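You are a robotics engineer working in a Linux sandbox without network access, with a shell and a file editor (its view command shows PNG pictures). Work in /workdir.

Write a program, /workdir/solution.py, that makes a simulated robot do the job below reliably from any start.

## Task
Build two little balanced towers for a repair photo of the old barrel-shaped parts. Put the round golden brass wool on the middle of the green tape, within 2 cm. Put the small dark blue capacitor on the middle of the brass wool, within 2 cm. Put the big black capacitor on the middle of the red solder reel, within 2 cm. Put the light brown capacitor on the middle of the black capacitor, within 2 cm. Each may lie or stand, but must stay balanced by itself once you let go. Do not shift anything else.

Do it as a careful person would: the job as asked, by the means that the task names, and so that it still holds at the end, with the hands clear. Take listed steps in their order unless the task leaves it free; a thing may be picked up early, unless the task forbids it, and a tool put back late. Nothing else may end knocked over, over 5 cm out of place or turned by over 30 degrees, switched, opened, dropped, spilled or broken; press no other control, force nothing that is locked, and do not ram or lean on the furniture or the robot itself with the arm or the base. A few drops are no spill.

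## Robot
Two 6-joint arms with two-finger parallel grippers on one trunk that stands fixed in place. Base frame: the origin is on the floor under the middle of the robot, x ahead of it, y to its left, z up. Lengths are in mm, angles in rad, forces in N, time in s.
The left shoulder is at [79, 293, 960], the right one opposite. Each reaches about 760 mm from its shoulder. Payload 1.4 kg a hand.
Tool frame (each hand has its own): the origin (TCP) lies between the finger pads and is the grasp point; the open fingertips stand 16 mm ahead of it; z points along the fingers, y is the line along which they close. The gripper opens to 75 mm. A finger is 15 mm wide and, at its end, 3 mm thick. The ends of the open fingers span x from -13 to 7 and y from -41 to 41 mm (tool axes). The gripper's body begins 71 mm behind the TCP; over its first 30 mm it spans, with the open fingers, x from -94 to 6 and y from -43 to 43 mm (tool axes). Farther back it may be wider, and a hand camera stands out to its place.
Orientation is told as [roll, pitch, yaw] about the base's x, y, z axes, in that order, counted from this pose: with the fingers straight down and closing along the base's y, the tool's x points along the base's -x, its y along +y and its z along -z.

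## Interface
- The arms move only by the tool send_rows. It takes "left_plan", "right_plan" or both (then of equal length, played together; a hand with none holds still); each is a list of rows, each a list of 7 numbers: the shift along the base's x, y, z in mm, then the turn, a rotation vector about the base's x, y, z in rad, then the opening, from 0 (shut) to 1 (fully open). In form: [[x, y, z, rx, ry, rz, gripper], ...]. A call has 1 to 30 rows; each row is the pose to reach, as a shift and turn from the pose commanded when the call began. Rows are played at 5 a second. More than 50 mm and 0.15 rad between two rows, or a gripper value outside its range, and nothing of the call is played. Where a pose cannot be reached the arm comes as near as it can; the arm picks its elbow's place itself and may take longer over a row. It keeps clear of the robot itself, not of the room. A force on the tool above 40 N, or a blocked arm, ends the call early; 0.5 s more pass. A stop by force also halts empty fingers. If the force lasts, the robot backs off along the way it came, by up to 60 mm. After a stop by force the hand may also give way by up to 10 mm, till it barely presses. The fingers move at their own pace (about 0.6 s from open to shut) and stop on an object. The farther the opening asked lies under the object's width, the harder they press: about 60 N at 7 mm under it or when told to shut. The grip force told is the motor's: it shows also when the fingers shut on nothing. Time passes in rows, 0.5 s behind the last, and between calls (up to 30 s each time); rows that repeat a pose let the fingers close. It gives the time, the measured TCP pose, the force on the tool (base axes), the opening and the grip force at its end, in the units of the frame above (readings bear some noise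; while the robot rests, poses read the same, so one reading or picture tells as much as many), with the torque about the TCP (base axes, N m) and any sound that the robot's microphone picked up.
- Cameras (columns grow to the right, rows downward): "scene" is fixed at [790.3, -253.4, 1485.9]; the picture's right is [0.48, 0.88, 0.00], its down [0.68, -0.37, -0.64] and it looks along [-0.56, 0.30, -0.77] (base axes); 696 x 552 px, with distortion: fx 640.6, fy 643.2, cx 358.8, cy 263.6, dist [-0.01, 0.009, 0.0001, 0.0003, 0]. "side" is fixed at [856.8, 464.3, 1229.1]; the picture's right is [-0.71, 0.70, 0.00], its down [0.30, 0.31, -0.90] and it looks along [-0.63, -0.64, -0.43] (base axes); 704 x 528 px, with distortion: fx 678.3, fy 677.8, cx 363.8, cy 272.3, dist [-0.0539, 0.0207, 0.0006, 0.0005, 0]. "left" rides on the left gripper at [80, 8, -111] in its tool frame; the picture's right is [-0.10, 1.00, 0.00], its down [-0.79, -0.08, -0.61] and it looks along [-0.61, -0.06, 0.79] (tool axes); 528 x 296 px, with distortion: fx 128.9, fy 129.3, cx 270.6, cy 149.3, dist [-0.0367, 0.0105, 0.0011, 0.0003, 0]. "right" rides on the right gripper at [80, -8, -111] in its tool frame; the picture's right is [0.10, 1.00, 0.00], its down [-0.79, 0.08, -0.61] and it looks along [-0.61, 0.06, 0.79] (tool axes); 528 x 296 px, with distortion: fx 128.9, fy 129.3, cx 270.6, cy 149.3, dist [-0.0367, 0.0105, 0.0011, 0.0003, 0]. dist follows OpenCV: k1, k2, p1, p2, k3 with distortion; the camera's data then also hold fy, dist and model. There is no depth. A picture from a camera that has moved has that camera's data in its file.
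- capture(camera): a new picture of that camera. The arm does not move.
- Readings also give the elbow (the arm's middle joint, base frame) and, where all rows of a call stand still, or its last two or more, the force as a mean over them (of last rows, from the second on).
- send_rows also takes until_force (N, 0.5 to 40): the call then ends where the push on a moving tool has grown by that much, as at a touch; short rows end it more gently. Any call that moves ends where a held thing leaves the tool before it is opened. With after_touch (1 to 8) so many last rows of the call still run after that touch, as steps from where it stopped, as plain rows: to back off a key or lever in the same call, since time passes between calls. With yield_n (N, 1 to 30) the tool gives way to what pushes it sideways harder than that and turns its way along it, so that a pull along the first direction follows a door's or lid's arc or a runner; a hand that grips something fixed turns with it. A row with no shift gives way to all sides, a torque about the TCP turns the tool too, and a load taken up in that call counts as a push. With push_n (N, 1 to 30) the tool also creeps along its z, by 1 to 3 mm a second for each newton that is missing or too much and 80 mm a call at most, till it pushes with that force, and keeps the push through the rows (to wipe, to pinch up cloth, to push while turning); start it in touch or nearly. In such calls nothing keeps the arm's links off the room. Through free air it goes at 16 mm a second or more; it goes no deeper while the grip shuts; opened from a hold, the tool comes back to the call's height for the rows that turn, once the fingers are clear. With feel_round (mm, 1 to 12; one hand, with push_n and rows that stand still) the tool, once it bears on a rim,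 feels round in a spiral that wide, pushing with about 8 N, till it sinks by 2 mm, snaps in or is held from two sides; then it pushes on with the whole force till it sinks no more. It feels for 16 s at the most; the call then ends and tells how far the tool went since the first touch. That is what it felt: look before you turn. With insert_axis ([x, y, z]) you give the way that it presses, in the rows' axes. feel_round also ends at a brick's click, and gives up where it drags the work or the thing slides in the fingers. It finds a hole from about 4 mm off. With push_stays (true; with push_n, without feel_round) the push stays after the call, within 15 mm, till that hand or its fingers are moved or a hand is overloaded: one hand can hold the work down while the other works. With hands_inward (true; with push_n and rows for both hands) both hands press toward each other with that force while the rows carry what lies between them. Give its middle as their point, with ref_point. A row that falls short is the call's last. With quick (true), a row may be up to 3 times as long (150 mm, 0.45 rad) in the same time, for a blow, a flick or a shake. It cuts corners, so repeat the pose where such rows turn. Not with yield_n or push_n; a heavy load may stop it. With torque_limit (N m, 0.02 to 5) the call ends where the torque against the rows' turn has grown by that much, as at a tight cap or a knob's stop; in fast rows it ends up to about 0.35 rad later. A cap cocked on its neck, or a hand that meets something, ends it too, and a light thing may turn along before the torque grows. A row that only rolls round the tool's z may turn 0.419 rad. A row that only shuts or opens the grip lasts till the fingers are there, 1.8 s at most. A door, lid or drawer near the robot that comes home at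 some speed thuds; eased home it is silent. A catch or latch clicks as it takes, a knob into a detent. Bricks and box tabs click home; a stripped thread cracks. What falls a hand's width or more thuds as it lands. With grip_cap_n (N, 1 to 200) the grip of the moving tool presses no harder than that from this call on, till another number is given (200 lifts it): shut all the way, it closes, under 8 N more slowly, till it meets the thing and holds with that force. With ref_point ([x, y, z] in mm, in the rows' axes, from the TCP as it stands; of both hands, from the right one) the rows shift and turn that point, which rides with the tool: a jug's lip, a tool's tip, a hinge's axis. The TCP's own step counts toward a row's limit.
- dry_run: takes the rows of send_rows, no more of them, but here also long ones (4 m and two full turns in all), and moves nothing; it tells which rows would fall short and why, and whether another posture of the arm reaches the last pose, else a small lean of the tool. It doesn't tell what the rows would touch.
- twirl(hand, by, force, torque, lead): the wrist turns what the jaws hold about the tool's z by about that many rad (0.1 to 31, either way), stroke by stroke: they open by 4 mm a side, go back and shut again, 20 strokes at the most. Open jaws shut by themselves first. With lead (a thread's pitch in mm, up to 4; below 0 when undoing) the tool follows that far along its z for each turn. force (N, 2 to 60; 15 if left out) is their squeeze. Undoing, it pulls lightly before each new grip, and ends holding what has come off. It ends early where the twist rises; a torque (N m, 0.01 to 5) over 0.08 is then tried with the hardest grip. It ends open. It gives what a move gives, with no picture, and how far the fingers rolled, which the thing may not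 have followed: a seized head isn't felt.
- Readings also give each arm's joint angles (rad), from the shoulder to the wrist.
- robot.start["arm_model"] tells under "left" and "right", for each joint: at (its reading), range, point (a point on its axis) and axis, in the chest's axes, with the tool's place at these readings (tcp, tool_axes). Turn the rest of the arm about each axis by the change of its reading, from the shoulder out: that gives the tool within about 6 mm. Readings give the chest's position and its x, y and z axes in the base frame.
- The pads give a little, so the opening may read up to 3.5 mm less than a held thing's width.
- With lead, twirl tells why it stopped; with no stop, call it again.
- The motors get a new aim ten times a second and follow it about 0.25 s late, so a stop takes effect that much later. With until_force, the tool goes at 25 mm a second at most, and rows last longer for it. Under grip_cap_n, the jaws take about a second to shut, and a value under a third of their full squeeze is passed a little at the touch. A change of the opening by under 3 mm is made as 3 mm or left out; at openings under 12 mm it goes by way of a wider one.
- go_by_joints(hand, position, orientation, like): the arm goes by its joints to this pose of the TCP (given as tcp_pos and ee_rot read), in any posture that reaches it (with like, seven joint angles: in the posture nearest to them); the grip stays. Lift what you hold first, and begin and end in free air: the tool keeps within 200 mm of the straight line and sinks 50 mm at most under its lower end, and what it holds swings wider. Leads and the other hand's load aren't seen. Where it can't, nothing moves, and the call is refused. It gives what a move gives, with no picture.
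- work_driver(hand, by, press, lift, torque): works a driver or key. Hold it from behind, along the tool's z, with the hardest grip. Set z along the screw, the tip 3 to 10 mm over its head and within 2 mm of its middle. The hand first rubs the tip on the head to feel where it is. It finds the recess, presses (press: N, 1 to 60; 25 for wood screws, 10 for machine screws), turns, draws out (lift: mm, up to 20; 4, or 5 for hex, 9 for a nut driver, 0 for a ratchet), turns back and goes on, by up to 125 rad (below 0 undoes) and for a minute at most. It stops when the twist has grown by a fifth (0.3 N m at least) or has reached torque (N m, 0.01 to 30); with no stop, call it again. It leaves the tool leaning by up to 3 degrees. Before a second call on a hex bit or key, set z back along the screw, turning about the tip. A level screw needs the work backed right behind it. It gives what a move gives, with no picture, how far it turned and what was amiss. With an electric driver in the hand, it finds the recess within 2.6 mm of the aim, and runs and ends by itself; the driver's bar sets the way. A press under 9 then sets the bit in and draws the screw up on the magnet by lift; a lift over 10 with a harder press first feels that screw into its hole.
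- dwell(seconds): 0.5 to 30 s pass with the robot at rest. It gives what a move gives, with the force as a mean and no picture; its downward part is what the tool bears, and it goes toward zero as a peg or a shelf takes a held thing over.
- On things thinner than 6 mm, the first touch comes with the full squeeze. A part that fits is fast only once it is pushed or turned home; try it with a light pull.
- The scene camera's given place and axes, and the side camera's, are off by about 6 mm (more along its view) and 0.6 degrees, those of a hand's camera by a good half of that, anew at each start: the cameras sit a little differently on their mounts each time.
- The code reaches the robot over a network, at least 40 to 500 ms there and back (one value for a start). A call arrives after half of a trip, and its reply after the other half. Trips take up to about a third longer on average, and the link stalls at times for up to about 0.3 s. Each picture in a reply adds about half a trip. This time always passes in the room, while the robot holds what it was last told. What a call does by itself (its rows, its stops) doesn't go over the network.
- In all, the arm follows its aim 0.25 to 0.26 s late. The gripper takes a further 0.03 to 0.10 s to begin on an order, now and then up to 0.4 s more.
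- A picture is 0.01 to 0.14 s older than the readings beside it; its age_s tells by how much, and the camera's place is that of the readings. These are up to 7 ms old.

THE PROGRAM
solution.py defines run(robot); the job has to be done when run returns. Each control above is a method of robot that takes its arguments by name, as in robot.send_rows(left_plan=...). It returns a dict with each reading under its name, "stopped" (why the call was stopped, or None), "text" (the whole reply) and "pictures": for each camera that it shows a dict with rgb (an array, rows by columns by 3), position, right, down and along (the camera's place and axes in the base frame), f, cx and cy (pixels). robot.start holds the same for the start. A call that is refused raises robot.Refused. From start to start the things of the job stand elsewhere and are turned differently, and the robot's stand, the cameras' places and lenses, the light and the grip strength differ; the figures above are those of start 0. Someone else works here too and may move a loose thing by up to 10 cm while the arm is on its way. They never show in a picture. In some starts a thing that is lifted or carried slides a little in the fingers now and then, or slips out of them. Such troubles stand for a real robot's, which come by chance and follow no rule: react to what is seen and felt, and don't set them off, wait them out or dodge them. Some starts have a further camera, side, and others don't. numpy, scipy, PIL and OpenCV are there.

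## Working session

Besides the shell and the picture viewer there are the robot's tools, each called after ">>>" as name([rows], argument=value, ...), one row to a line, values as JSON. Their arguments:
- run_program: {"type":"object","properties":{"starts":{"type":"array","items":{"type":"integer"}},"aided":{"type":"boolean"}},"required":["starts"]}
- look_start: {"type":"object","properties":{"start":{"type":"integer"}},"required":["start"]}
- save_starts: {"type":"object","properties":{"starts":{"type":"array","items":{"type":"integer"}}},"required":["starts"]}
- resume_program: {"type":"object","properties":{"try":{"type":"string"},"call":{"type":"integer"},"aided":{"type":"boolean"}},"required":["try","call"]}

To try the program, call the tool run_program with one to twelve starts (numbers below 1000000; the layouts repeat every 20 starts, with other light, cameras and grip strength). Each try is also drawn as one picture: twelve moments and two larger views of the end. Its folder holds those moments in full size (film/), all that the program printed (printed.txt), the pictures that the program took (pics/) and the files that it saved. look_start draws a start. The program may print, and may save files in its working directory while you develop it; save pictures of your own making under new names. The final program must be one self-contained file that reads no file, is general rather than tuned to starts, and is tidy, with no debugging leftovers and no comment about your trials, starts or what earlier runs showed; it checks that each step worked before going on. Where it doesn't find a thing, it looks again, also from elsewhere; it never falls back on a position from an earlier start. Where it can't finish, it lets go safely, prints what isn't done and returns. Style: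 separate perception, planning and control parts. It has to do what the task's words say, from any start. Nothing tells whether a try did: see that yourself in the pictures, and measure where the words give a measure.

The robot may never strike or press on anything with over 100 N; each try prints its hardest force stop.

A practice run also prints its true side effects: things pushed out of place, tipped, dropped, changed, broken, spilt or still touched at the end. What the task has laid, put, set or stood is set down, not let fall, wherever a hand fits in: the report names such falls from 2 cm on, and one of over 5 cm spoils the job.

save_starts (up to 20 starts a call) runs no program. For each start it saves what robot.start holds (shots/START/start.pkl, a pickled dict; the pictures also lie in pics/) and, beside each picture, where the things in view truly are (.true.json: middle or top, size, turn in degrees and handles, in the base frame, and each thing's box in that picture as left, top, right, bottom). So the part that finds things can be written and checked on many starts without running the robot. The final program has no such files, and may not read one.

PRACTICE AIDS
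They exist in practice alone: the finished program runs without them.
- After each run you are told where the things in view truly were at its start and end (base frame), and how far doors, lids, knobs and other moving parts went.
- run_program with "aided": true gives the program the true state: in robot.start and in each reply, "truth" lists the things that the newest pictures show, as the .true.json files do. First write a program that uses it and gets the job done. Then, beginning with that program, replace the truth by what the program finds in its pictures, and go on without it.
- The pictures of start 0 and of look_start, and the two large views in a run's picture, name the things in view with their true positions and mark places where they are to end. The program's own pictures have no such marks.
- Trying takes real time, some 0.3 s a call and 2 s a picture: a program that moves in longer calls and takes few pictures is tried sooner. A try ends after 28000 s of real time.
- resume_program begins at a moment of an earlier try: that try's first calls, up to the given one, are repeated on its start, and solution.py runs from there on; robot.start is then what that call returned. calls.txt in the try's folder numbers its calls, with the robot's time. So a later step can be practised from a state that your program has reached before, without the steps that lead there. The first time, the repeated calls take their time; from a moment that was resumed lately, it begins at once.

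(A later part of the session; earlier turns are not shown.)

```bash
cd /workdir && cat src/c_find.py src/d_world.py
```

```text
from b_see import *
# ======================================================================================
# Perception: searching for a thing
# ======================================================================================

# Only first guesses: the height of the bench is measured, and the hand cameras look beyond the area.
BENCH = 780.0
WORK_AREA = ((280.0, 680.0), (-375.0, 375.0))
LEVEL_MOVES = np.eye(6)[[0, 1, 5]]
# A thing against the mat, as logarithms: its tint (red and blue over green), the leeway of that and
# how much brighter it is at most. Then how many times steeper than the mat's grain its outline is.
LOOKS = {"tape": ((-0.35, -0.35), 0.5, 2.0, 3.5), "reel": ((0.5, 0.0), 0.7, 2.0, 4.0),
         "wool": ((0.17, -0.42), 0.18, 1.0, 2.5), "brown": ((0.11, -0.25), 0.18, 2.0, 5.5),
         "black": ((0.02, -0.03), 0.13, 0.15, 2.6), "blue": ((-0.02, 0.16), 0.17, 0.25, 2.6)}
ENOUGH = 0.72
Spot = namedtuple("Spot", "x y level reach support")
Find = namedtuple("Find", "quality body support")


def postures(name, fallen=False):
    """Axes to look for a thing in. A capacitor that may have fallen lies on any flat, or stands."""
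    if not KINDS[name].length:
        return [np.eye(3)]
    yaws = np.arange(10) * np.pi / 10
    if not fallen:
        return [lying(yaw) for yaw in yaws]
    return ([lying(yaw, FACET * count) for yaw in yaws for count in (0, -1, 1, -2, 2, 4)]
            + [standing(FACET * count) for count in range(8)])


def tiles(area, pitch, level, support=None):
    xs, ys = (np.linspace(low + pitch / 2, high - pitch / 2, int(np.ceil((high - low) / pitch))) for low, high in area)
    return [Spot(x, y, level, 0.7 * pitch, support) for x in xs for y in ys]


def overlaps(body, others):
    kind = KINDS[body.name]
    for other in others:
        offset, theirs = body.pose.p - other.pose.p, KINDS[other.name]
        if (np.linalg.norm(offset[:2]) < kind.radius + theirs.radius - 4
                and 5 - kind.above - theirs.below < offset[2] < kind.below + theirs.above - 5):
            return True
    return False


def peaks(view, name, spots, others, fallen):
    """Rough places near the spots where the picture is like the thing."""
    found = []
    for spot, axes in product(spots, postures(name, fallen)):
        body = resting(name, *spot[:3], axes)
        if not view.shows(body):
            continue
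        reach = int(min(spot.reach / view.pixel_size(body.pose.p) + 2, 90))
        scores = match(view, body, reach, others if spot.support else ())
        for _ in range(3):
            _, score, _, peak = cv2.minMaxLoc(scores)
            cv2.circle(scores, peak, 10, 0, -1)
            pixel = view.project(body.pose.p)[0] + peak - reach
            moved = Body(name, Pose(view.on_level(pixel, body.pose.p[2])[0], body.pose.R))
            column, row = np.clip(pixel, 0, view.size - 1).astype(int)
            if (score > 0.25 and np.abs(moved.pose.p - body.pose.p).max() < spot.reach
                    and not view.hidden[row, column] and not overlaps(moved, others)):
                found.append(Find(score, moved, spot.support))
    return found


def quality(view, body, others, support):
    """From 0 to 1: has the picture this thing's pattern, size, colour and a closed outline here?

    Colour counts only on the bench and out of the glare, for a glossy thing mirrors its support.
    """
    sight_line = body.pose.p - view.pose.p
    moves = np.vstack([LEVEL_MOVES, np.append(sight_line, np.zeros(3))])
    sized = fit(view, body, moves, np.diag([6, 6, 0.3, 0.15]) ** 2, others)
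    if sized is None or not view.shows(body):
        return 0.0
    size_error = np.log(np.linalg.norm(sized.pose.p - view.pose.p) / np.linalg.norm(sight_line))
    margin = int(8 / view.pixel_size(body.pose.p)) + 2
    patch = Patch(view, body, others, margin=margin)
    coverage = patch.coverage(body.pose)
    own = coverage[:, :patch.own]
    inside = patch.soften(own.sum(1), 0.8)[:, 0]
    near = patch.widen(own, margin) & patch.open
    core = near & (inside > 0.8) & (patch.soften(own[:, STRIPE], 0.8)[:, 0] < 0.2)
    around = near & ~patch.widen(own, 2)
    mat = around & ~patch.widen(coverage, 2)
    rim = near & (np.abs(inside - 0.5) < 0.3)
    if min(core.sum(), around.sum(), rim.sum()) < 5:
        return 0.0
    shade, (tint, leeway, brightest, sharpness) = np.log(patch.image + 8), LOOKS[body.name]
    errors = [size_error / 0.09]
    if mat.sum() > 20 and not support and glare(view, body) < 0.05:
        dim = patch.image.max(1) <= max(235, np.percentile(patch.image[core].max(1), 25))
        red, green, blue = (shade[core & dim] - np.median(shade[mat], 0)).T
        errors += [*(np.median([red - green, blue - green], axis=1) - tint) / leeway,
                   max(np.median(green) - brightest, 0) / 0.25]
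    slopes = np.linalg.norm(np.gradient(patch.soften(shade, 0.6).reshape(*patch.shape, 3), axis=(0, 1)), axis=(0, 3))
    outline = np.median(slopes.ravel()[rim]) / (np.median(slopes.ravel()[around]) + 1e-3)
    score = patch.score(body.pose, near)
    DEBUG.append((score, *(errors + [0] * 3)[:4], outline))
    return score * np.exp(-0.5 * np.sum(np.square(errors))) * min(outline / sharpness, 1)
DEBUG = []


def reversed_body(body):
    return Body(body.name, Pose(body.pose.p, turn(UP, np.pi) @ body.pose.R @ turn(UP, -2 * roll_of(body.pose))))


def search(view, name, spots, others, fallen, suspicion):
    """All that could be the thing near the spots, the likeliest first. Suspicion lowers a find's quality."""
    tried, found, (most, apart) = [], [], (16, 4) if fallen else (7, 14)
    guesses = sorted(peaks(view, name, spots, others, fallen), key=lambda find: suspicion(find.body) - find.quality)
    for _, body, support in guesses:
        rivals = [old for old, under in tried if under == support]
        if len(rivals) == (4 if support else most) or any(
                np.linalg.norm(body.pose.p - old.pose.p) < apart and on_end(body) == on_end(old) for old in rivals):
            continue
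        tried.append((body, support))
        fits = [fit(view, option, LEVEL_MOVES, np.diag([6, 6, 0.3]) ** 2, others)
                for option in ([body, reversed_body(body)] if on_side(body) else [body])]
        if all(fits):
            body = Body(name, min(fits, key=lambda result: result.noise).pose)
            found.append(Find(quality(view, body, others, support) - suspicion(body), body, support))
        if not fallen and any(find.quality > ENOUGH for find in found):
            break
    return sorted(found, key=lambda find: -find.quality)


class Backdrop:
    """A fixed camera's picture with all the things found: what else lies about, and what has changed since."""

    def __init__(self, view, bodies):
        self.view, self.shade = view, self.shades(view)
        self.known = view.hidden == 0
        for body in bodies:
            self.known[self.window(body, 4)] = False
        mat = cv2.medianBlur(view.rgb.astype(np.uint8), 61)
        self.clutter = self.known & ((self.shade - np.log(mat + 8.0)).max(2) > 0.45)
        self.same = np.zeros_like(self.known)

    @staticmethod
    def shades(view):
        return np.log(cv2.GaussianBlur(view.rgb, (0, 0), 1) + 8)

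    def window(self, body, margin=0.0):
        grow = margin / self.view.pixel_size(body.pose.p)
        low, high = np.maximum(np.array(self.view.box(body)) + [[-grow], [grow + 1]], 0).astype(int)
        return np.s_[low[1]:high[1], low[0]:high[0]]

    def compare(self, view):
        change = self.shades(view) - self.shade
        change -= np.median(change, (0, 1))
        self.view, self.same = view, self.known & (view.hidden == 0) & (np.abs(change).max(2) < 0.12)

    def expire(self):
        self.same[:] = False

    def blind(self, body):
        window = self.known[self.window(body)]
        return window.sum() < 0.5 * window.size

    def unchanged(self, body):
        window = self.same[self.window(body)]
        return window.sum() > 0.9 * window.size

    def cluttered(self, body, margin):
        return self.clutter[self.window(body, margin)].sum() * self.view.pixel_size(body.pose.p) ** 2 > 60
from c_find import *
# ======================================================================================
# Perception: keeping track of hands and things
# ======================================================================================

HAND_ERROR = np.repeat([5.0, 0.05], 3)
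HAND_PLAY = np.repeat([0.4, 0.003], 3)
CAMERA_ERROR = np.array([4.0, 4.0, 7.0, 0.008, 0.008, 0.008])
# How far a thing may have crept, unseen, before a hand comes to it.
DRIFT = np.array([3.0, 3.0, 0.0, 0.0, 0.0, 0.08])
LEAST_SCORE, LEAST_QUALITY, MOST_SURPRISE = 0.33, 0.25, 18.0
Sighting = namedtuple("Sighting", "body fit rows noise surprise")


class World:
    """Poses of the bench, cameras, hands and things, with one joint covariance (a Kalman filter).

    The pose of a held thing is kept in the tool frame of the hand that holds it.
    """

    NAMES = ("bench", "scene", "side", *HANDS, *KINDS)

    def __init__(self, start):
        chest = np.array(start["chest position"])
        self.kinematics = {hand: Kinematics(start["arm_model"][hand], chest) for hand in HANDS}
        self.mounts = {hand: nominal_mount(hand) for hand in HANDS}
        self.covariance = np.zeros((6 * len(self.NAMES),) * 2)
        self.poses, self.readings, self.widths = {}, {}, {}
        self.supports, self.doubted, self.sought, self.fallen = {}, set(), set(), set()
        self.refuted, self.attempts = [], []
        self.held = self.holder = self.held_lean = self.laying_over = self.backdrop = None
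        self.reset("bench", Pose(BENCH * UP, np.eye(3)), [0, 0, 4, 0, 0, 0])
        for hand in HANDS:
            self.follow(hand, start)

    def block(self, name):
        first = 6 * self.NAMES.index(name)
        return slice(first, first + 6)

    def reset(self, name, pose, spread, axes=np.eye(3)):
        part, root = self.block(name), block_diag(axes, axes) * spread
        self.poses[name] = pose
        self.covariance[part] = self.covariance[:, part] = 0
        self.covariance[part, part] = root @ root.T

    def loosen(self, name, spread):
        self.covariance[self.block(name), self.block(name)] += np.diag(np.square(spread))

    def surprise(self, rows, innovation, noise):
        return innovation @ np.linalg.solve(rows @ self.covariance @ rows.T + noise, innovation)

    def update(self, rows, innovation, noise):
        total = rows @ self.covariance @ rows.T + noise * max(1.0, self.surprise(rows, innovation, noise) / 8)
        gain = np.linalg.solve(total, rows @ self.covariance).T
        self.covariance -= gain @ total @ gain.T
        for name, change in zip(self.NAMES, (gain @ innovation).reshape(-1, 6)):
            if name in self.poses:
                self.poses[name] = self.poses[name].nudged(change)

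    def follow(self, hand, reply):
        """Move a hand as its readings tell. What was learnt of their error fades with the way gone."""
        axes = Rot.from_euler("xyz", reply[f"{hand}_ee_rot"]).as_matrix() @ FINGERS_DOWN
        reading, part = Pose(np.array(reply[f"{hand}_tcp_pos"], float), axes), self.block(hand)
        if hand in self.readings:
            way, angle = np.linalg.norm(reading.minus(self.readings[hand]).reshape(2, 3), axis=1)
            kept = np.exp(-0.5 * np.repeat([way / 300 + angle / 2, way / 700 + angle / 2.2], 3) ** 2)
            self.poses[hand] = reading.nudged(kept * self.poses[hand].minus(self.readings[hand]))
            self.covariance[part] *= kept[:, None]
            self.covariance[:, part] *= kept
            self.loosen(hand, np.hypot(np.sqrt(1 - kept ** 2) * HAND_ERROR, HAND_PLAY))
        else:
            self.reset(hand, reading, HAND_ERROR)
        self.readings[hand], self.widths[hand] = reading, reply[f"{hand}_gripper_width"]

    # ---- where things are

    def knows(self, name):
        return name in self.supports and name not in self.doubted

    def body(self, name):
        return Body(name, self.poses[self.holder] @ self.poses[name] if name == self.held else self.poses[name])

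    def bodies(self, *left_out):
        return [self.body(name) for name in KINDS if (self.knows(name) or name == self.held) and name not in left_out]

    def tower(self, name):
        """A thing and all that lies under it."""
        return [name, *self.tower(self.supports.get(name))] if name else []

    def level(self, support):
        """Height of a thing's top, or of the bench."""
        return self.poses["bench"].p[2] + sum(KINDS[name].below + KINDS[name].above for name in self.tower(support))

    def rest(self, body, support, spread):
        """Take a body to rest on a support (None: the bench)."""
        name, pose = resting(body.name, *body.pose.p[:2], self.level(support), settled(body))
        self.reset(name, pose, [spread, spread, 100, 0.008, 0.008, spread / 25])
        self.supports[name] = support
        rows = np.zeros((1, len(self.covariance)))
        rows[0, [self.block(name).start + 2, self.block("bench").start + 2]] = 1, -1
        self.update(rows, np.zeros(1), np.array([[0.3 ** 2]]))

    def take(self, hand, name):
        """The jaws have shut on a thing, which centres and squares it."""
        tool, pose = self.poses[hand], self.poses[name]
        heading, lean, _ = tool_angles(tool.R)
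        askew = wrap(yaw_of(pose) - heading, np.pi) if on_side(Body(name, pose)) else 0.0
        axes = tool_axes(heading, lean).T @ turn(UP, -askew) @ pose.R
        self.held, self.holder, self.held_lean = name, hand, lean
        self.laying_over = must_be_laid_over(Body(name, pose))
        self.reset(name, Pose((pose.p - tool.p) @ tool.R * [1, 0, 1], axes), np.zeros(6))
        del self.supports[name]

    def let_go(self, support):
        """The held thing has left the hand. It counts as lying on the support once it is seen there."""
        body, self.held = self.body(self.held), None
        self.rest(body, support, 3.0)
        self.doubted.add(body.name)
        if not support:
            self.fallen.add(body.name)

    # ---- what pictures tell

    def camera(self, name):
        return self.poses[name] @ self.mounts[name] if name in HANDS else self.poses[name]

    def view(self, camera, picture):
        view = View(camera, picture)
        if camera not in self.poses:
            self.reset(camera, view.pose, CAMERA_ERROR, view.pose.R)
        view.pose = self.camera(camera)
        for hand in HANDS:
            if hand == camera:
                view.hide_gripper(self.poses[hand], self.widths[hand])
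            else:
                view.hidden |= view.arm_mask(self.kinematics[hand], self.poses[hand], self.widths[hand])
        return view

    def in_sight(self, view, name):
        body = self.body(name)
        return (view.pixel_size(body.pose.p) < KINDS[name].radius / 3.5
                and share_in_sight(view, body, self.bodies(name)) > 0.35)

    def sight(self, view, name):
        """Fit a thing in a picture, within the doubt about it and about the camera."""
        body, kind, others = self.body(name), KINDS[name], self.bodies(name)
        rows = np.zeros((6, len(self.covariance)))
        rows[:, self.block(name)], rows[:, self.block(view.camera)] = np.eye(6), -np.eye(6)
        rows[:3, self.block(view.camera)][:, 3:] = np.cross(np.eye(3), body.pose.p - self.poses[view.camera].p)
        distance, pixel = np.linalg.norm(body.pose.p - view.pose.p), view.pixel_size(body.pose.p)
        along = (body.pose.p - view.pose.p) / distance
        across = np.cross(view.pose.R[:, 1], along)
        across /= np.linalg.norm(across)
        moves = block_diag([across, np.cross(along, across), along], body.pose.R.T)[:6 if kind.length else 5]
        rows = moves @ rows
        floor = np.array([0.18 * pixel] * 2 + [0.012 * distance] + [0.025] * 3)[:len(moves)]
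        prior = rows @ self.covariance @ rows.T + np.diag(floor ** 2)
        # Shadows falsify a thing's apparent size and turn more than its place.
        floor *= kind.roughness * np.repeat([1, 2.5], [2, len(moves) - 2])
        to_pixels = (view.project(body.pose.p + moves[:2, :3]) - view.project(body.pose.p)).T
        spread = to_pixels @ prior[:2, :2] @ to_pixels.T
        reach, start = int(min(3.2 * np.sqrt(np.linalg.eigvalsh(spread)[1]), 60)), None
        if reach > 3:
            shifts = np.mgrid[-reach:reach + 1, -reach:reach + 1].reshape(2, -1)[::-1].T
            scores = match(view, body, reach, others).ravel() - 0.015 * (shifts @ np.linalg.inv(spread) * shifts).sum(1)
            start = prior[:, :2] @ np.linalg.solve(to_pixels @ prior[:2, :2], shifts[scores.argmax()])
        result = fit(view, body, moves, prior, others, start)
        if result is None:
            return None
        noise = result.covariance + np.diag(floor ** 2)
        surprise = self.surprise(rows, result.amounts, noise)
        TRACE(self, view, name, result, surprise)
        if surprise > MOST_SURPRISE or result.score < LEAST_SCORE + 0.02 * surprise:
            return None
        return Sighting(Body(name, result.pose), result, rows, noise, surprise)

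    def state(self):
        return dict(self.poses), self.covariance.copy()

    def restore(self, state):
        self.poses, self.covariance = dict(state[0]), state[1].copy()

    def second_thoughts(self, view, name, first):
        """Allow that a thing was shifted, rolled or taken the wrong way round; gives the best sighting."""
        before, pose = self.state(), self.poses[name]
        options = [(first, before, 0.8)] if first else []
        rolls, flip = [turn(UP, FACET * count) for count in (0, -1, 1, -2, 2, -3, 3, 4)], turn([1, 0, 0], np.pi)
        turns = [*rolls[:3], flip] if KINDS[name].length else rolls[:1]
        if KINDS[name].length and name in self.fallen and not self.supports[name]:
            turns = rolls + [flip @ roll for roll in rolls]
        for change in turns:
            self.rest(Body(name, Pose(pose.p, pose.R @ change)), self.supports[name], 6.0)
            sighting = self.sight(view, name)
            if sighting and sighting.fit.score > LEAST_SCORE + 0.2:
                options.append((sighting, self.state(), 0.9 if change is turns[0] else 1.0))
            self.restore(before)
        if not options:
            return None
        misfits = compare(view, [option[0].body for option in options], self.bodies(name))
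        best, state, _ = options[np.argmin(misfits * [option[2] for option in options])]
        self.restore(state)
        return best

    def check(self, view, name, wanted=False, thorough=False):
        """Look for a thing at its place and take the sighting in. A doubted capacitor must also look the part."""
        before, sighting = self.state(), self.sight(view, name)
        if thorough or (wanted and not sighting):
            sighting = self.second_thoughts(view, name, sighting)
        if sighting:
            self.update(sighting.rows, sighting.fit.amounts, sighting.noise)
            view.pose = self.camera(view.camera)
            support = self.supports[name]
            least = LEAST_QUALITY if support else 0.6 * LEAST_QUALITY
            if (name not in self.doubted or not KINDS[name].length
                    or quality(view, self.body(name), self.bodies(name), support) > least):
                self.doubted -= set(self.tower(name))
                return True
        self.restore(before)
        view.pose = self.camera(view.camera)
        return False

    def observe(self, view, wanted=(), thorough=()):
        """Take in a picture. Gives the things seen and what bears them; a wanted one that fails to show is doubted.

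        What surprises least goes first, so that a thing that was moved is not mistaken for an error of the camera.
        """
        def oddness(name):
            sighting = self.sight(view, name)
            return sighting.surprise - 5 * sighting.fit.score if sighting else np.inf

        seen = set()
        for name in sorted((name for name in self.supports if self.in_sight(view, name)), key=oddness):
            if self.check(view, name, name in wanted, name in thorough):
                seen.update(self.tower(name))
            elif name in wanted and name not in seen:
                self.doubted.add(name)
        return seen

    def recognises(self, view, name):
        """Check from close by that a thing is there and, at the first visit, that it is no look-alike."""
        self.loosen(name, DRIFT)
        if not self.refutations(self.body(name)):
            self.doubted.add(name)
        if name in self.observe(view, [name], [name]):
            return True
        self.refute(name)
        return False

    def refute(self, name):
        """A thing is not at its place: it is to be searched for, and that place counts less from now on."""
        self.refuted.append(self.body(name))
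        del self.supports[name]
        if self.backdrop and self.backdrop.blind(self.body(name)):
            self.backdrop = None

    def refutations(self, body):
        return sum(coincide(body, earlier) for earlier in self.refuted)

    def recover(self, view, name):
        """Search a picture for a thing whose place is not known; from the second time on, also as fallen."""
        others, last, again = self.bodies(name), self.poses.get(name), name in self.sought
        self.sought.add(name)
        if again:
            self.fallen.add(name)
        spots = tiles(WORK_AREA, 50 if view.camera in HANDS else 125, self.level(None))
        for other, pose in others if again else ():
            radius = KINDS[other].radius
            roomy = (name, other) in STEPS or (not KINDS[other].length and radius > KINDS[name].radius)
            if roomy and other != self.held and name not in self.tower(other):
                spots += tiles(pose.p[:2, None] + [-radius, radius], 22, self.level(other), other)
        spots = [spot for spot in spots if view.pixel_size(np.array(spot[:3])) < KINDS[name].radius / 4]

        def suspicion(body):
            way = np.linalg.norm(body.pose.p - last.p) if last else 0.0
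            unchanged = self.backdrop is not None and self.backdrop.unchanged(body)
            return np.interp(way, [110, 300], [0, 0.25]) + 0.2 * self.refutations(body) + 0.45 * unchanged

        finds = search(view, name, spots, others, again and KINDS[name].length > 0, suspicion)
        if not finds or finds[0].quality < LEAST_QUALITY:
            return False
        self.rest(finds[0].body, finds[0].support, 30.0)
        self.doubted.add(name)
        return self.check(view, name)
def TRACE(*a): pass
```

```bash
cd /workdir && cat src/e_plan.py
```

```text
from d_world import *
# ======================================================================================
# Planning: which hand, which grasp, which way
# ======================================================================================

LEANS = np.radians(np.arange(-20, 56, 5))
HEADINGS = np.arange(36) * np.pi / 18
SKEWS = np.radians([0, 180, -25, 25, 155, 205])
HOVER, SAFE_GAP, RELAY_COST = 60.0, 20.0, 3.0
TIP_CORNERS, PAD_MIDDLE = np.array([(6.0, 0.0, 16.0), (-10.0, 0.0, 16.0)]), -1.0
BEAM_FRONT, BEAM_TOP = 175.0, 870.0
# Where a thing is to go: onto a support or a place on the bench, at one of some headings with their costs.
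Target = namedtuple("Target", "support place headings costs")
Plan = namedtuple("Plan", "cost hand lean heading target")


def grasp(name, centre, heading, lean):
    """Tool poses that hold a thing at this place, with the fingertips just above its foot."""
    kind, axes = KINDS[name], tool_axes(heading, lean)
    height = (1.5 if kind.length else 6.0) + np.max(-axes[..., 2, :] @ TIP_CORNERS.T, -1) - kind.below
    along = (height + PAD_MIDDLE * axes[..., 2, 0]) / -axes[..., 2, 2]
    return Pose(centre - PAD_MIDDLE * axes[..., 0] - along[..., None] * axes[..., 2], axes)


def opening_for(name):
    return 2 * KINDS[name].radius + (18 if KINDS[name].length else 25)


def barrier(value, least, ample):
    return np.where(value < least, np.inf, 3 * np.clip((ample - value) / (ample - least), 0, None) ** 2)


def tilt_cost(tilt, laying_over):
    """Cost of setting a thing down at another lean than it was taken at."""
    if laying_over:
        return np.where(np.abs(tilt) > 0.9, 4 * (np.pi / 2 - np.abs(tilt)), np.inf)
    return np.where(np.abs(tilt) < 0.65, (tilt / 0.07) ** 2, np.inf)


class Planner:
    def __init__(self, world):
        self.world = world
        self.footprint = cv2.convexHull(np.float32([body.pose.p[:2] for body in world.bodies()] or [(0, 0)]))

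    def clearance(self, centres, radii, left_out):
        """Least gap between some balls (last axis) and the things or the robot's beam."""
        gaps = [np.hypot(np.maximum(centres[..., 0] - BEAM_FRONT, 0), np.maximum(centres[..., 2] - BEAM_TOP, 0))]
        for name, pose in self.world.bodies(*left_out):
            kind, offset = KINDS[name], centres - pose.p
            half = max(kind.length / 2 - 4, 0)
            offset -= np.clip(offset @ pose.R[:, 2], -half, half)[..., None] * pose.R[:, 2]
            gaps.append(np.hypot(np.maximum(np.linalg.norm(offset[..., :2], axis=-1) - kind.radius, 0),
                                 np.maximum(offset[..., 2] - kind.above, 0)))
        return (np.min(gaps, 0) - radii).min(-1)

    def strain(self, hand, tool, width, left_out):
        """Cost of tool poses and of hovering behind them: reach, joint ranges and room."""
        arm, cost = self.world.kinematics[hand], 0.0
        for pose in (tool, tool.backed(HOVER / 2), tool.backed(HOVER)):
            angles, spare = arm.solve(pose)
            room = np.minimum(angles - arm.limits[:, 0], arm.limits[:, 1] - angles).min(-1)
            balls = hull(pose, width)
            headroom = (balls[..., 2] - HULL[:, 4])[..., HULL[:, 0] == 0].min(-1) - self.world.level(None)
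            gap = np.minimum(self.clearance(balls, HULL[:, 4], left_out), headroom)
            cost = np.maximum(cost, barrier(spare, 8, 45) + barrier(room, 0.1, 0.3) + barrier(gap, -1, 15))
        return cost

    def table(self, hand, name, centre, support, headings, leans):
        """Cost of holding a thing at a place, for each lean (rows) and heading."""
        lean, heading = (grid.ravel() for grid in np.meshgrid(leans, headings, indexing="ij"))
        cost = self.strain(hand, grasp(name, centre, heading, lean), opening_for(name), [name, support])
        # The arm moves finest sideways, and a thing on a barrel has least room sideways.
        askew = np.sin(heading - self.world.kinematics[hand].azimuth(centre)) ** 2
        cost += ((lean - 0.26) / 0.5) ** 2 + askew * (2.0 if support and KINDS[support].length else 0.3)
        return cost.reshape(len(leans), -1)

    def picks(self, hand, name):
        """Headings at which to take a thing, and their costs; a grasp like one that failed there costs more.

        The jaws can square a capacitor that lies askew.
        """
        body, headings, costs = self.world.body(name), HEADINGS, 0.0
        if on_side(body):
            headings, costs = yaw_of(body.pose) + SKEWS, 7 * np.abs(np.sin(SKEWS))
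        for earlier, plan in self.world.attempts:
            if plan.hand == hand and coincide(body, earlier):
                apart = np.hypot((LEANS[:, None] - plan.lean) / 0.3, wrap(headings - plan.heading) / 0.7)
                costs = costs + 1.5 * np.exp(-apart ** 2)
        return headings, costs + self.table(hand, name, body.pose.p, self.world.supports[name], headings, LEANS)

    def destination(self, name, target):
        """Where a thing's centre is to end, and the heading from which the target's headings count."""
        place, heading = target.place, 0.0
        if target.support:
            pose = self.world.poses[target.support]
            place, heading = pose.p[:2], yaw_of(pose) if KINDS[target.support].length else 0.0
        return np.append(place, self.world.level(target.support) + KINDS[name].below), heading

    def places(self, hand, name, target, leans=LEANS):
        centre, heading = self.destination(name, target)
        return self.table(hand, name, centre, target.support, heading + target.headings, leans) + target.costs

    def target_on(self, name, support):
        """A capacitor goes along a capacitor; so one that is to bear another is turned to suit that one."""
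        if KINDS[support].length:
            turns = np.radians([0, 180]) + np.radians([[0], [-15], [15], [-35], [35], [90]])
            return Target(support, None, turns.ravel(), 10 * np.abs(np.sin(turns.ravel())))
        target = Target(support, None, HEADINGS, np.zeros(len(HEADINGS)))
        rider = next((upper for upper, lower in STEPS if lower == name), None)
        if not (KINDS[name].length and self.world.knows(rider)):
            return target
        centre = self.destination(name, target)[0] + (KINDS[name].above + KINDS[rider].below) * UP
        costs = np.min([self.table(hand, rider, centre, name, HEADINGS, LEANS)
                        + np.minimum(self.picks(hand, rider)[1].min(1, keepdims=True), RELAY_COST)
                        for hand in HANDS], (0, 1))
        return target._replace(costs=np.minimum(np.minimum(costs, np.roll(costs, len(HEADINGS) // 2)), 12))

    def free_places(self, name):
        """Bare places between where the things first lay, so surely on the bench; the roomiest first."""
        scored, backdrop = [], self.world.backdrop
        for spot in tiles(WORK_AREA, 25, self.world.level(None)):
            body = resting(name, *spot[:3], postures(name)[0])
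            inside = cv2.pointPolygonTest(self.footprint, spot[:2], True)
            room = float(self.clearance(body.pose.p[None], KINDS[name].radius, [name]))
            if inside > 5 and room > 25 and not (backdrop and backdrop.cluttered(body, 30)):
                scored.append((min(room, 70) + min(inside, 40), body.pose.p[:2]))
        places = []
        for _, place in sorted(scored, key=lambda item: -item[0]):
            if all(np.linalg.norm(place - other) > 45 for other in places):
                places.append(place)
        return places[:6]

    def direct(self, name, target):
        """The cheapest way to bring a thing to a target in one grasp."""
        plans, tilts = [], tilt_cost(LEANS[:, None] - LEANS, must_be_laid_over(self.world.body(name)))
        for hand in HANDS:
            headings, picks = self.picks(hand, name)
            costs = picks.min(1) + (self.places(hand, name, target).min(1) + tilts).min(1)
            row = costs.argmin()
            plans.append(Plan(costs[row], hand, LEANS[row], headings[picks[row].argmin()], target))
        return min(plans, key=lambda plan: plan.cost)

    def plan(self, name, support):
        """The next grasp toward laying a thing on a support (None: aside), perhaps by way of the bench."""
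        plans, target = [], self.target_on(name, support) if support else None
        if target:
            plans.append(self.direct(name, target))
            if plans[0].cost < RELAY_COST + target.costs.min():
                return plans[0]
            finals = [self.places(hand, name, target).min(1, keepdims=True) for hand in HANDS]
        for place in self.free_places(name):
            stop = Target(None, place, HEADINGS, np.zeros(len(HEADINGS)))
            if target:
                costs = np.min([self.places(hand, name, stop) + final for hand, final in zip(HANDS, finals)], (0, 1))
                costs = np.minimum(costs, np.roll(costs, len(HEADINGS) // 2) if KINDS[name].length else costs.min())
                stop = stop._replace(costs=costs + RELAY_COST)
            plans.append(self.direct(name, stop))
        return min((plan for plan in plans if np.isfinite(plan.cost)), key=lambda plan: plan.cost, default=None)

    def release(self, target, heading, lean):
        """The tool pose at which the held thing rests on a target."""
        name = self.world.held
        centre, zero = self.destination(name, target)
        axes, held = tool_axes(zero + heading, lean), self.world.poses[name]
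        return Pose(centre + (foot(name, axes @ held.R) - KINDS[name].below) * UP - axes @ held.p, axes)

    def landing(self, target):
        """Cost, heading and lean for setting the held thing down: as level as can be."""
        world = self.world
        leans = np.append(LEANS, world.held_lean)
        tilts = tilt_cost(leans - world.held_lean, world.laying_over)
        costs = self.places(world.holder, world.held, target, leans) + tilts[:, None]
        row, column = np.unravel_index(costs.argmin(), costs.shape)
        return costs[row, column], target.headings[column], leans[row]

    def refuge(self):
        """The handiest place on the bench for the held thing."""
        here = self.world.body(self.world.held).pose.p[:2]
        targets = [Target(None, place, HEADINGS, np.linalg.norm(place - here) / 60)
                   for place in self.free_places(self.world.held)]
        return min(targets, key=lambda target: self.landing(target)[0], default=None)

    def route(self, hand, goal, width):
        """Legs of poses that swing round the arm's base to a goal, no higher than is needed to pass clear."""
        world, arm = self.world, self.world.kinematics[hand]

        def coordinates(pose):
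            azimuth, (heading, lean, bank) = arm.azimuth(pose.p), tool_angles(pose.R)
            return [azimuth, np.linalg.norm((pose.p - arm.base)[:2]), pose.p[2], wrap(heading - azimuth), lean, bank]

        def between(first, last):
            azimuth, radius, z, heading, lean, bank = np.linspace(first, last, 120).T
            places = np.column_stack([radius * np.cos(azimuth), radius * np.sin(azimuth), z - arm.base[2]])
            return Pose(arm.base + places, tool_axes(azimuth + heading, lean, bank))

        ends = np.array([coordinates(world.poses[hand]), coordinates(goal)])
        for floor in ends[:, 2].min() + np.arange(0, 150, 12):
            raised = ends.copy()
            raised[:, 2] = np.maximum(raised[:, 2], floor)
            path = between(*raised)
            gaps = self.clearance(hull(path, width), HULL[:, 4], [world.held])
            if world.held and world.holder == hand:
                load = path.p + path.R @ world.poses[world.held].p
                gaps = np.minimum(gaps, self.clearance(load[:, None], KINDS[world.held].radius + 3, [world.held]))
            needed = [gaps[end] - 1 + 0.3 * np.linalg.norm(path.p - path.p[end], axis=1) for end in (0, -1)]
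            if np.all(gaps >= np.minimum(np.minimum(*needed), SAFE_GAP)):
                break
        stops = [ends[0], *raised, ends[1]]
        return [between(first, last) for first, last in zip(stops, stops[1:]) if np.any(first != last)]

    def parks(self, hand, view):
        """Poses beside the bench for an arm, those first that hide least from a fixed camera."""
        arm, outward = self.world.kinematics[hand], 1 if hand == "left" else -1
        points = [spot[:3] for spot in tiles(WORK_AREA, 40, self.world.level(None))]
        pixels = np.clip(view.project(points), 0, view.size - 1).astype(int)
        weights = np.array([1.0 if cv2.pointPolygonTest(self.footprint, point[:2], True) > -40 else 0.1
                            for point in points])
        scored = []
        for azimuth, cost in ((0.6, 0.0), (0.3, 0.1), (0.0, 0.2), (0.95, 0.3)):
            place = arm.base + turn(UP, outward * azimuth) @ [255, 0, self.world.level(None) + 220 - arm.base[2]]
            pose = Pose(place, tool_axes(outward * azimuth, 0.0))
            hidden = view.arm_mask(arm, pose, OPEN_WIDTH)[pixels[:, 1], pixels[:, 0]] > 0
            scored.append((cost + weights @ hidden, pose))
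        return [pose for _, pose in sorted(scored, key=lambda item: item[0])]

    def lookouts(self, names):
        """Hands and poses from which to look over the bench, those near the things' last places first."""
        last = [self.world.poses[name].p for name in names if name in self.world.poses] or [np.zeros(3)]
        found = []
        for (hand, side), x, y in product((("left", 1), ("right", -1)), (400, 530), (70, 240)):
            place = np.array([x, side * y, self.world.level(None) + 115])
            pose = Pose(place, tool_axes(self.world.kinematics[hand].azimuth(place), 0.15 if x < 500 else 0.45))
            found.append((np.linalg.norm(last - place, axis=1).min(), hand, pose))
        return [item[1:] for item in sorted(found, key=lambda item: item[0])]
```

```bash
cd /workdir && cat src/f_act.py
```

```text
from e_plan import *
# ======================================================================================
# Control: moving one arm
# ======================================================================================

GRIP_FORCE = 20.0
ROW_TURN, ROWS_A_CALL = 0.1, 20
# How far friction lets each joint trail its command.
SLACK = np.array([0.0035, 0.012, 0.0085, 0.006, 0.006, 0.005])


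class Setback(Exception):
    """Something did not go as planned; the job is to look again and plan anew."""


class Arm:
    """Moves a hand by shifts from where it is estimated to be."""

    def __init__(self, robot, world, hand):
        self.robot, self.world, self.hand = robot, world, hand
        self.opening, self.commanded, self.adrift = OPEN_WIDTH, world.readings[hand], False

    @property
    def pose(self):
        return self.world.poses[self.hand]

    @property
    def reading(self):
        return self.world.readings[self.hand]

    @property
    def slopes(self):
        return self.world.kinematics[self.hand].slopes(self.reading)

    @property
    def load(self):
        return self.world.held if self.world.holder == self.hand else None

    def grips(self, name):
        return abs(self.world.widths[self.hand] + 0.5 - 2 * KINDS[name].radius) < 1.5 + 0.2 * KINDS[name].radius

    def send(self, changes, **options):
        """Play rows, and check that they ran through and that the load is still there."""
        rows = [[*map(float, change), self.opening / OPEN_WIDTH] for change in changes]
        try:
            reply = self.robot.send_rows(**{f"{self.hand}_plan": rows}, **options)
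        except self.robot.Refused as refusal:
            raise Setback(f"a move was refused ({refusal})") from None
        self.world.follow(self.hand, reply)
        self.commanded = self.commanded.nudged(changes[-1])
        if reply["stopped"]:
            self.commanded, self.adrift = self.reading, True
        if self.load and self.opening == 0 and self.world.widths[self.hand] < 1.4 * KINDS[self.load].radius:
            title, self.opening = KINDS[self.load].title, opening_for(self.load)
            self.world.let_go(None)
            raise Setback(f"the {title} slipped out of the fingers")
        if reply["stopped"]:
            raise Setback(f"the {self.hand} arm was stopped ({reply['stopped']})")

    def take_up(self, change):
        """What to add to a change of pose so that each joint's slack is taken up the way it is to turn."""
        slopes = self.slopes
        way, lag = np.clip(slopes @ change / 0.003, -1, 1), slopes @ self.commanded.minus(self.reading)
        extra = np.linalg.lstsq(slopes, way * np.clip(SLACK - np.sign(way) * lag, 0, 3 * SLACK), rcond=1e-6)[0]
        return extra / max(1.0, np.linalg.norm(extra[:3]) / 25, np.linalg.norm(extra[3:]) / ROW_TURN)

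    def anchor(self):
        """Find the command, which a stop leaves unknown: going up and down again, the tool trails it equally."""
        upward = np.append(50 * UP, np.zeros(3)) + np.linalg.solve(self.slopes, SLACK * [6, 0, 0, 0, 6, 6])
        lags = []
        for change in (upward, -upward):
            self.send(np.outer(np.arange(1, 9) / 8, change))
            lags.append(self.commanded.minus(self.reading))
        self.commanded, self.adrift = self.commanded.nudged(-np.mean(lags, 0)), False

    def borne(self):
        """How much higher the tool stands than friction explains after sinking: something bears it."""
        slopes = self.slopes
        sag = np.linalg.solve(slopes, SLACK * np.clip(slopes[:, 2] * 1000, -1, 1))[2]
        return (self.reading.p - self.commanded.p)[2] - sag

    def shift(self, change, rest=0):
        """A short straight move, with some rows of rest after it."""
        count = min(int(max(np.linalg.norm(change[:3]) / 10, np.linalg.norm(change[3:]) / ROW_TURN)) + 1, ROWS_A_CALL)
        self.send(self.take_up(change) + np.outer(np.minimum(np.arange(count + rest + 1) / count, 1), change))

    def rise(self, height):
        self.shift(np.append(height * UP, np.zeros(3)))

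    def follow(self, path):
        """Go along a dense path of poses."""
        pace, poses = 20.0 if self.load else 35.0, [Pose(*pose) for pose in zip(*path)]
        steps = [np.linalg.norm(b.minus(a).reshape(2, 3), axis=1) / (pace, ROW_TURN) for a, b in zip(poses, poses[1:])]
        progress = np.append(0, np.cumsum(np.max(steps, 1)))
        marks = np.linspace(0, progress[-1], int(np.ceil(progress[-1] + 1e-6)) + 1)
        poses = [poses[index] for index in np.searchsorted(progress, marks)]
        for first in range(0, len(poses) - 1, ROWS_A_CALL):
            self.send([pose.minus(poses[first]) for pose in poses[first + 1:first + ROWS_A_CALL + 1]])

    def off(self, goal):
        """How far a goal is: ahead, sideways and up, and by how much it is turned."""
        error = goal.minus(self.pose)
        return np.append(error[:3] @ turn(UP, tool_angles(goal.R)[0]), np.linalg.norm(error[3:]))

    def settle(self, goal, tolerance, tries=6):
        """Close in on a goal from above; the joints stick, so it may take several steps."""
        for _ in range(tries):
            error, off = goal.minus(self.pose), self.off(goal)
            if 0 < off[2] < 4 or (off[2] < 0 and self.borne() > 3):
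                off[2] = 0
            if np.all(np.abs(off) <= tolerance):
                break
            error[:3] = turn(UP, tool_angles(goal.R)[0]) @ (off * (np.abs(off) > 0.5 * np.array(tolerance)))[:3]
            error[3:] *= off[3] > 0.7 * tolerance[3]
            self.shift(error)

    def lower(self, goal, beyond, firmness=2.0):
        """Come down in small steps till something bears the tool (true) or it is that far beyond a goal.

        The farther above the goal, the clearer the touch has to be. The pressure is then taken off.
        Steering, above all along the arm, would mask a touch, so it ends before the goal.
        """
        for _ in range(25):
            ahead, sideways, up, _ = self.off(goal)
            if self.borne() > firmness + 0.6 * max(-up - 1, 0):
                self.send([np.append(self.borne() * UP, np.zeros(3))])
                return True
            if up > beyond:
                break
            drop = max(2.0, -0.35 * up)
            step = np.array([np.clip(ahead, -drop, drop) * (up < -5), sideways * (up < -2.5), -drop])
            step = turn(UP, tool_angles(goal.R)[0]) @ (step * (np.abs(step) > 0.6))
            self.shift(np.append(step, np.zeros(3)), rest=2)
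        return False

    def set_fingers(self, opening):
        self.opening = float(min(opening, OPEN_WIDTH))
        self.send(np.zeros((3, 6)), grip_cap_n=GRIP_FORCE)


# ======================================================================================
# Control: the job
# ======================================================================================

TRIES_A_STEP, NEAR_MIDDLE = 7, 14.0
ROUGH, CLOSE, FINE = (4.0, 3.0, 4.0, 0.05), (2.5, 1.5, 2.0, 0.035), (2.5, 0.8, 2.0, 0.035)

# How far off its middle, ahead and sideways, a thing may be let go on a support with a small top.
LEEWAYS = {"wool": (3.5, 3.0), "black": (8.0, 2.0)}


class Job:
    def __init__(self, robot):
        self.robot, self.world = robot, World(robot.start)
        self.arms = {hand: Arm(robot, self.world, hand) for hand in HANDS}
        self.fixed_cameras = [camera for camera in ("scene", "side") if camera in robot.start["pictures"]]
        self.planner = self.parks = None
        self.unsettled, self.uncalibrated = set(), list(HANDS)

    def begin(self):
        """Find the things in the first picture and choose where the arms are to wait."""
        scene = self.world.view("scene", self.robot.start["pictures"]["scene"])
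        for name in KINDS:
            self.world.recover(scene, name)
        self.planner = Planner(self.world)
        self.parks = {hand: self.planner.parks(hand, scene) for hand in HANDS}

    def calibrate(self):
        """Put the arms aside and measure how the hand cameras sit."""
        start = self.robot.start
        for hand in list(self.uncalibrated):
            self.travel(hand, self.parks[hand][0])
            shots = [(View(hand, start["pictures"][hand]), start[f"{hand}_gripper_width"]),
                     (self.capture(hand), self.world.widths[hand])]
            self.world.mounts[hand] = fit_mount(hand, shots)
            self.uncalibrated.remove(hand)

    def capture(self, camera):
        return self.world.view(camera, self.robot.capture(camera=camera)["pictures"][camera])

    def travel(self, hand, goal):
        arm = self.arms[hand]
        if np.any(np.abs(arm.off(goal)) > (15, 15, 15, 0.15)):
            for leg in self.planner.route(hand, goal, max(arm.opening, self.world.widths[hand])):
                arm.follow(leg)

    # ---- looking

    def look(self, camera, wanted=(), thorough=()):
        """Take a picture in, and search it for wanted things that are not where they were."""
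        world, view = self.world, self.capture(camera)
        seen = world.observe(view, wanted, thorough)
        if camera == "scene" and world.backdrop:
            world.backdrop.compare(view)
        seen |= {name for name in KINDS if name in wanted and not world.knows(name) and world.recover(view, name)}
        if camera == "scene" and not world.backdrop and all(map(world.knows, KINDS)):
            world.backdrop = Backdrop(view, world.bodies())
            self.planner = Planner(world)
        return seen

    def outlooks(self, missing):
        """Cameras to look with, the arms having been put in place for each."""
        for choice in range(2):
            for hand in HANDS:
                self.travel(hand, self.parks[hand][choice])
            yield from self.fixed_cameras
        for hand, pose in self.planner.lookouts(missing):
            other = HANDS[1 - HANDS.index(hand)]
            self.travel(other, self.parks[other][0])
            self.arms[hand].opening = OPEN_WIDTH
            self.travel(hand, pose)
            yield hand

    def survey(self):
        """Check where each thing is; look from elsewhere for those that do not show."""
        missing = set(KINDS)
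        for camera in self.outlooks(missing):
            missing -= self.look(camera, missing, self.unsettled & missing)
            missing |= {name for name in KINDS if not self.world.knows(name)}
            if not missing:
                break
        self.unsettled.clear()
        if self.world.backdrop:
            self.world.backdrop.expire()
        for hand in HANDS:
            self.travel(hand, self.parks[hand][0])

    def stays(self, name, cameras):
        """Look for a thing till a camera has it; false if it has left its place."""
        earlier = self.world.body(name)
        for camera in cameras:
            self.look(camera, [name])
            if self.world.knows(name):
                return coincide(self.world.body(name), earlier)
        raise Setback(f"the {KINDS[name].title} does not show where it was")

    def awaits(self, target):
        """Look at the target of the held thing; false if it has been moved."""
        hand = self.world.holder
        if target.support:
            return self.stays(self.world.tower(target.support)[-1], [hand, *self.fixed_cameras])
        self.look(hand)
        return True

    # ---- handling

    def pick(self, name, plan):
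        world, arm, title = self.world, self.arms[plan.hand], KINDS[name].title
        first_yaw, lies = yaw_of(world.poses[name]), on_side(world.body(name))

        def goal():
            pose = world.poses[name]
            turned = wrap(yaw_of(pose) - first_yaw, np.pi) if lies else 0.0
            return grasp(name, pose.p, plan.heading + turned, plan.lean)

        arm.opening = opening_for(name)
        self.travel(plan.hand, goal().backed(HOVER))
        if not world.recognises(self.capture(plan.hand), name) or arm.off(goal())[3] > 0.45:
            raise Setback(f"the {title} does not lie as it did")
        for distance, tolerance in ((38, ROUGH), (20, CLOSE)):
            arm.settle(goal().backed(distance), tolerance)
            if not self.stays(name, [plan.hand]):
                raise Setback(f"the {title} has been moved")
        arm.settle(goal().shifted(9 * UP), CLOSE)
        arm.lower(goal(), 6 if lies else -1.5)
        TRACE2(self, arm, goal)
        if np.any(np.abs(arm.off(goal())) > (8, 5, 8, 0.1)):
            raise Setback(f"the fingers do not get round the {title}")
        arm.set_fingers(0)
        self.unsettled.add(name)
        if not arm.grips(name):
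            arm.set_fingers(opening_for(name))
            world.refute(name)
            raise Setback(f"the fingers missed the {title}")
        world.take(plan.hand, name)
        TRACE3(self, arm)
        arm.rise(30)

    def bring(self, target):
        """Carry the held thing to just above a target; gives the heading and lean, or None if the target moves."""
        world, arm = self.world, self.arms[self.world.holder]
        cost, heading, lean = self.planner.landing(target)
        if not np.isfinite(cost):
            raise Setback(f"the {KINDS[world.held].title} cannot be brought to its place")
        if target.support:
            world.loosen(target.support, DRIFT)
        self.travel(arm.hand, self.planner.release(target, heading, lean).backed(36))
        if not self.awaits(target):
            return None
        arm.settle(self.planner.release(target, heading, lean).shifted(20 * UP), CLOSE)
        return (heading, lean) if self.awaits(target) else None

    def put(self, target):
        arm, name = self.arms[self.world.holder], self.world.held
        narrow = bool(target.support and KINDS[target.support].length)

        def goal(gap=0.0):
            return self.planner.release(target, *angles).shifted(gap * UP)

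        for attempt in range(5):
            angles = self.bring(target)
            if angles:
                arm.settle(goal(11), CLOSE)
                self.look(arm.hand)
                arm.settle(goal(10), FINE if narrow else CLOSE)
                depth = 6.0 + attempt if target.support else 20.0
                bears = arm.lower(goal(), depth, firmness=3.5 if narrow else 2.0)
                self.look(arm.hand)
                ahead, sideways = LEEWAYS.get(target.support, (8.0, 7.0))
                leeway = (ahead + 0.6 * attempt, sideways + 0.3 * attempt, depth + 6)
                if bears and np.all(np.abs(arm.off(goal())[:3]) < leeway):
                    return self.release(arm, target.support)
            arm.rise(25)
        raise Setback(f"the {KINDS[name].title} does not come to rest in its place")

    def release(self, arm, support):
        name = arm.load
        arm.set_fingers(opening_for(name))
        self.world.let_go(support)
        arm.rise(38)
        self.world.observe(self.capture(arm.hand), [name], [name])

    def set_down(self, arm):
        """Lay the held thing on a bare place or, failing that, on whatever is under it."""
        refuge = self.planner.refuge()
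        try:
            if refuge:
                return self.put(refuge)
        except Setback as setback:
            print(f"Setback: {setback}.")
        if arm.load:
            height = self.world.body(arm.load).pose.p[2] - self.world.level(None) - KINDS[arm.load].below
            arm.lower(arm.pose.shifted(-height * UP), 20.0)
            self.release(arm, None)

    def clear_up(self):
        """After a setback: set down what is held, and get the hands up."""
        for arm, _ in product(self.arms.values(), range(2)):
            try:
                if arm.pose.p[2] < self.world.level(None) + 70:
                    arm.rise(30)
                if arm.adrift:
                    arm.anchor()
                if arm.load:
                    self.set_down(arm)
            except Setback as setback:
                print(f"Setback: {setback}.")

    def stands(self, name, support):
        world = self.world
        return (world.knows(name) and world.knows(support) and world.supports[name] == support
                and not must_be_laid_over(world.body(name))
                and np.linalg.norm((world.poses[name].p - world.poses[support].p)[:2]) < NEAR_MIDDLE)

    def work_on(self, name, support):
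        """One grasp toward a step: first of anything that lies in its way, else of the thing itself."""
        world = self.world
        for other in KINDS:
            if other != name and world.knows(other) and world.supports[other] in (name, support):
                name, support = other, None
        plan = self.planner.plan(name, None if must_be_laid_over(world.body(name)) else support)
        if plan is None:
            raise Setback(f"no grasp brings the {KINDS[name].title} to its place")
        world.attempts.append((world.body(name), plan))
        self.pick(name, plan)
        world.attempts.pop()
        self.put(plan.target)

    def next_step(self, tries):
        for name, support in STEPS:
            ready = all(self.stands(*step) for step in STEPS if step[0] == support)
            if (ready and not self.stands(name, support) and tries[name] < TRIES_A_STEP
                    and self.world.knows(name) and self.world.knows(support)):
                return name, support
        return None

    def carry_out(self):
        tries = dict.fromkeys(KINDS, 0)
        for _ in range(TRIES_A_STEP * len(STEPS)):
            try:
                self.calibrate()
                self.survey()
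                step = self.next_step(tries)
                if step is None:
                    return
                tries[step[0]] += 1
                self.work_on(*step)
            except (Setback, np.linalg.LinAlgError, cv2.error) as setback:
                print(f"Setback: {setback}.")
                self.clear_up()

    def report(self):
        for name, support in STEPS:
            state = "Done" if self.stands(name, support) else "NOT DONE"
            print(f"{state}: the {KINDS[name].title} on the middle of the {KINDS[support].title}.")


def run(robot):
    job = Job(robot)
    job.begin()
    job.carry_out()
    job.report()
```

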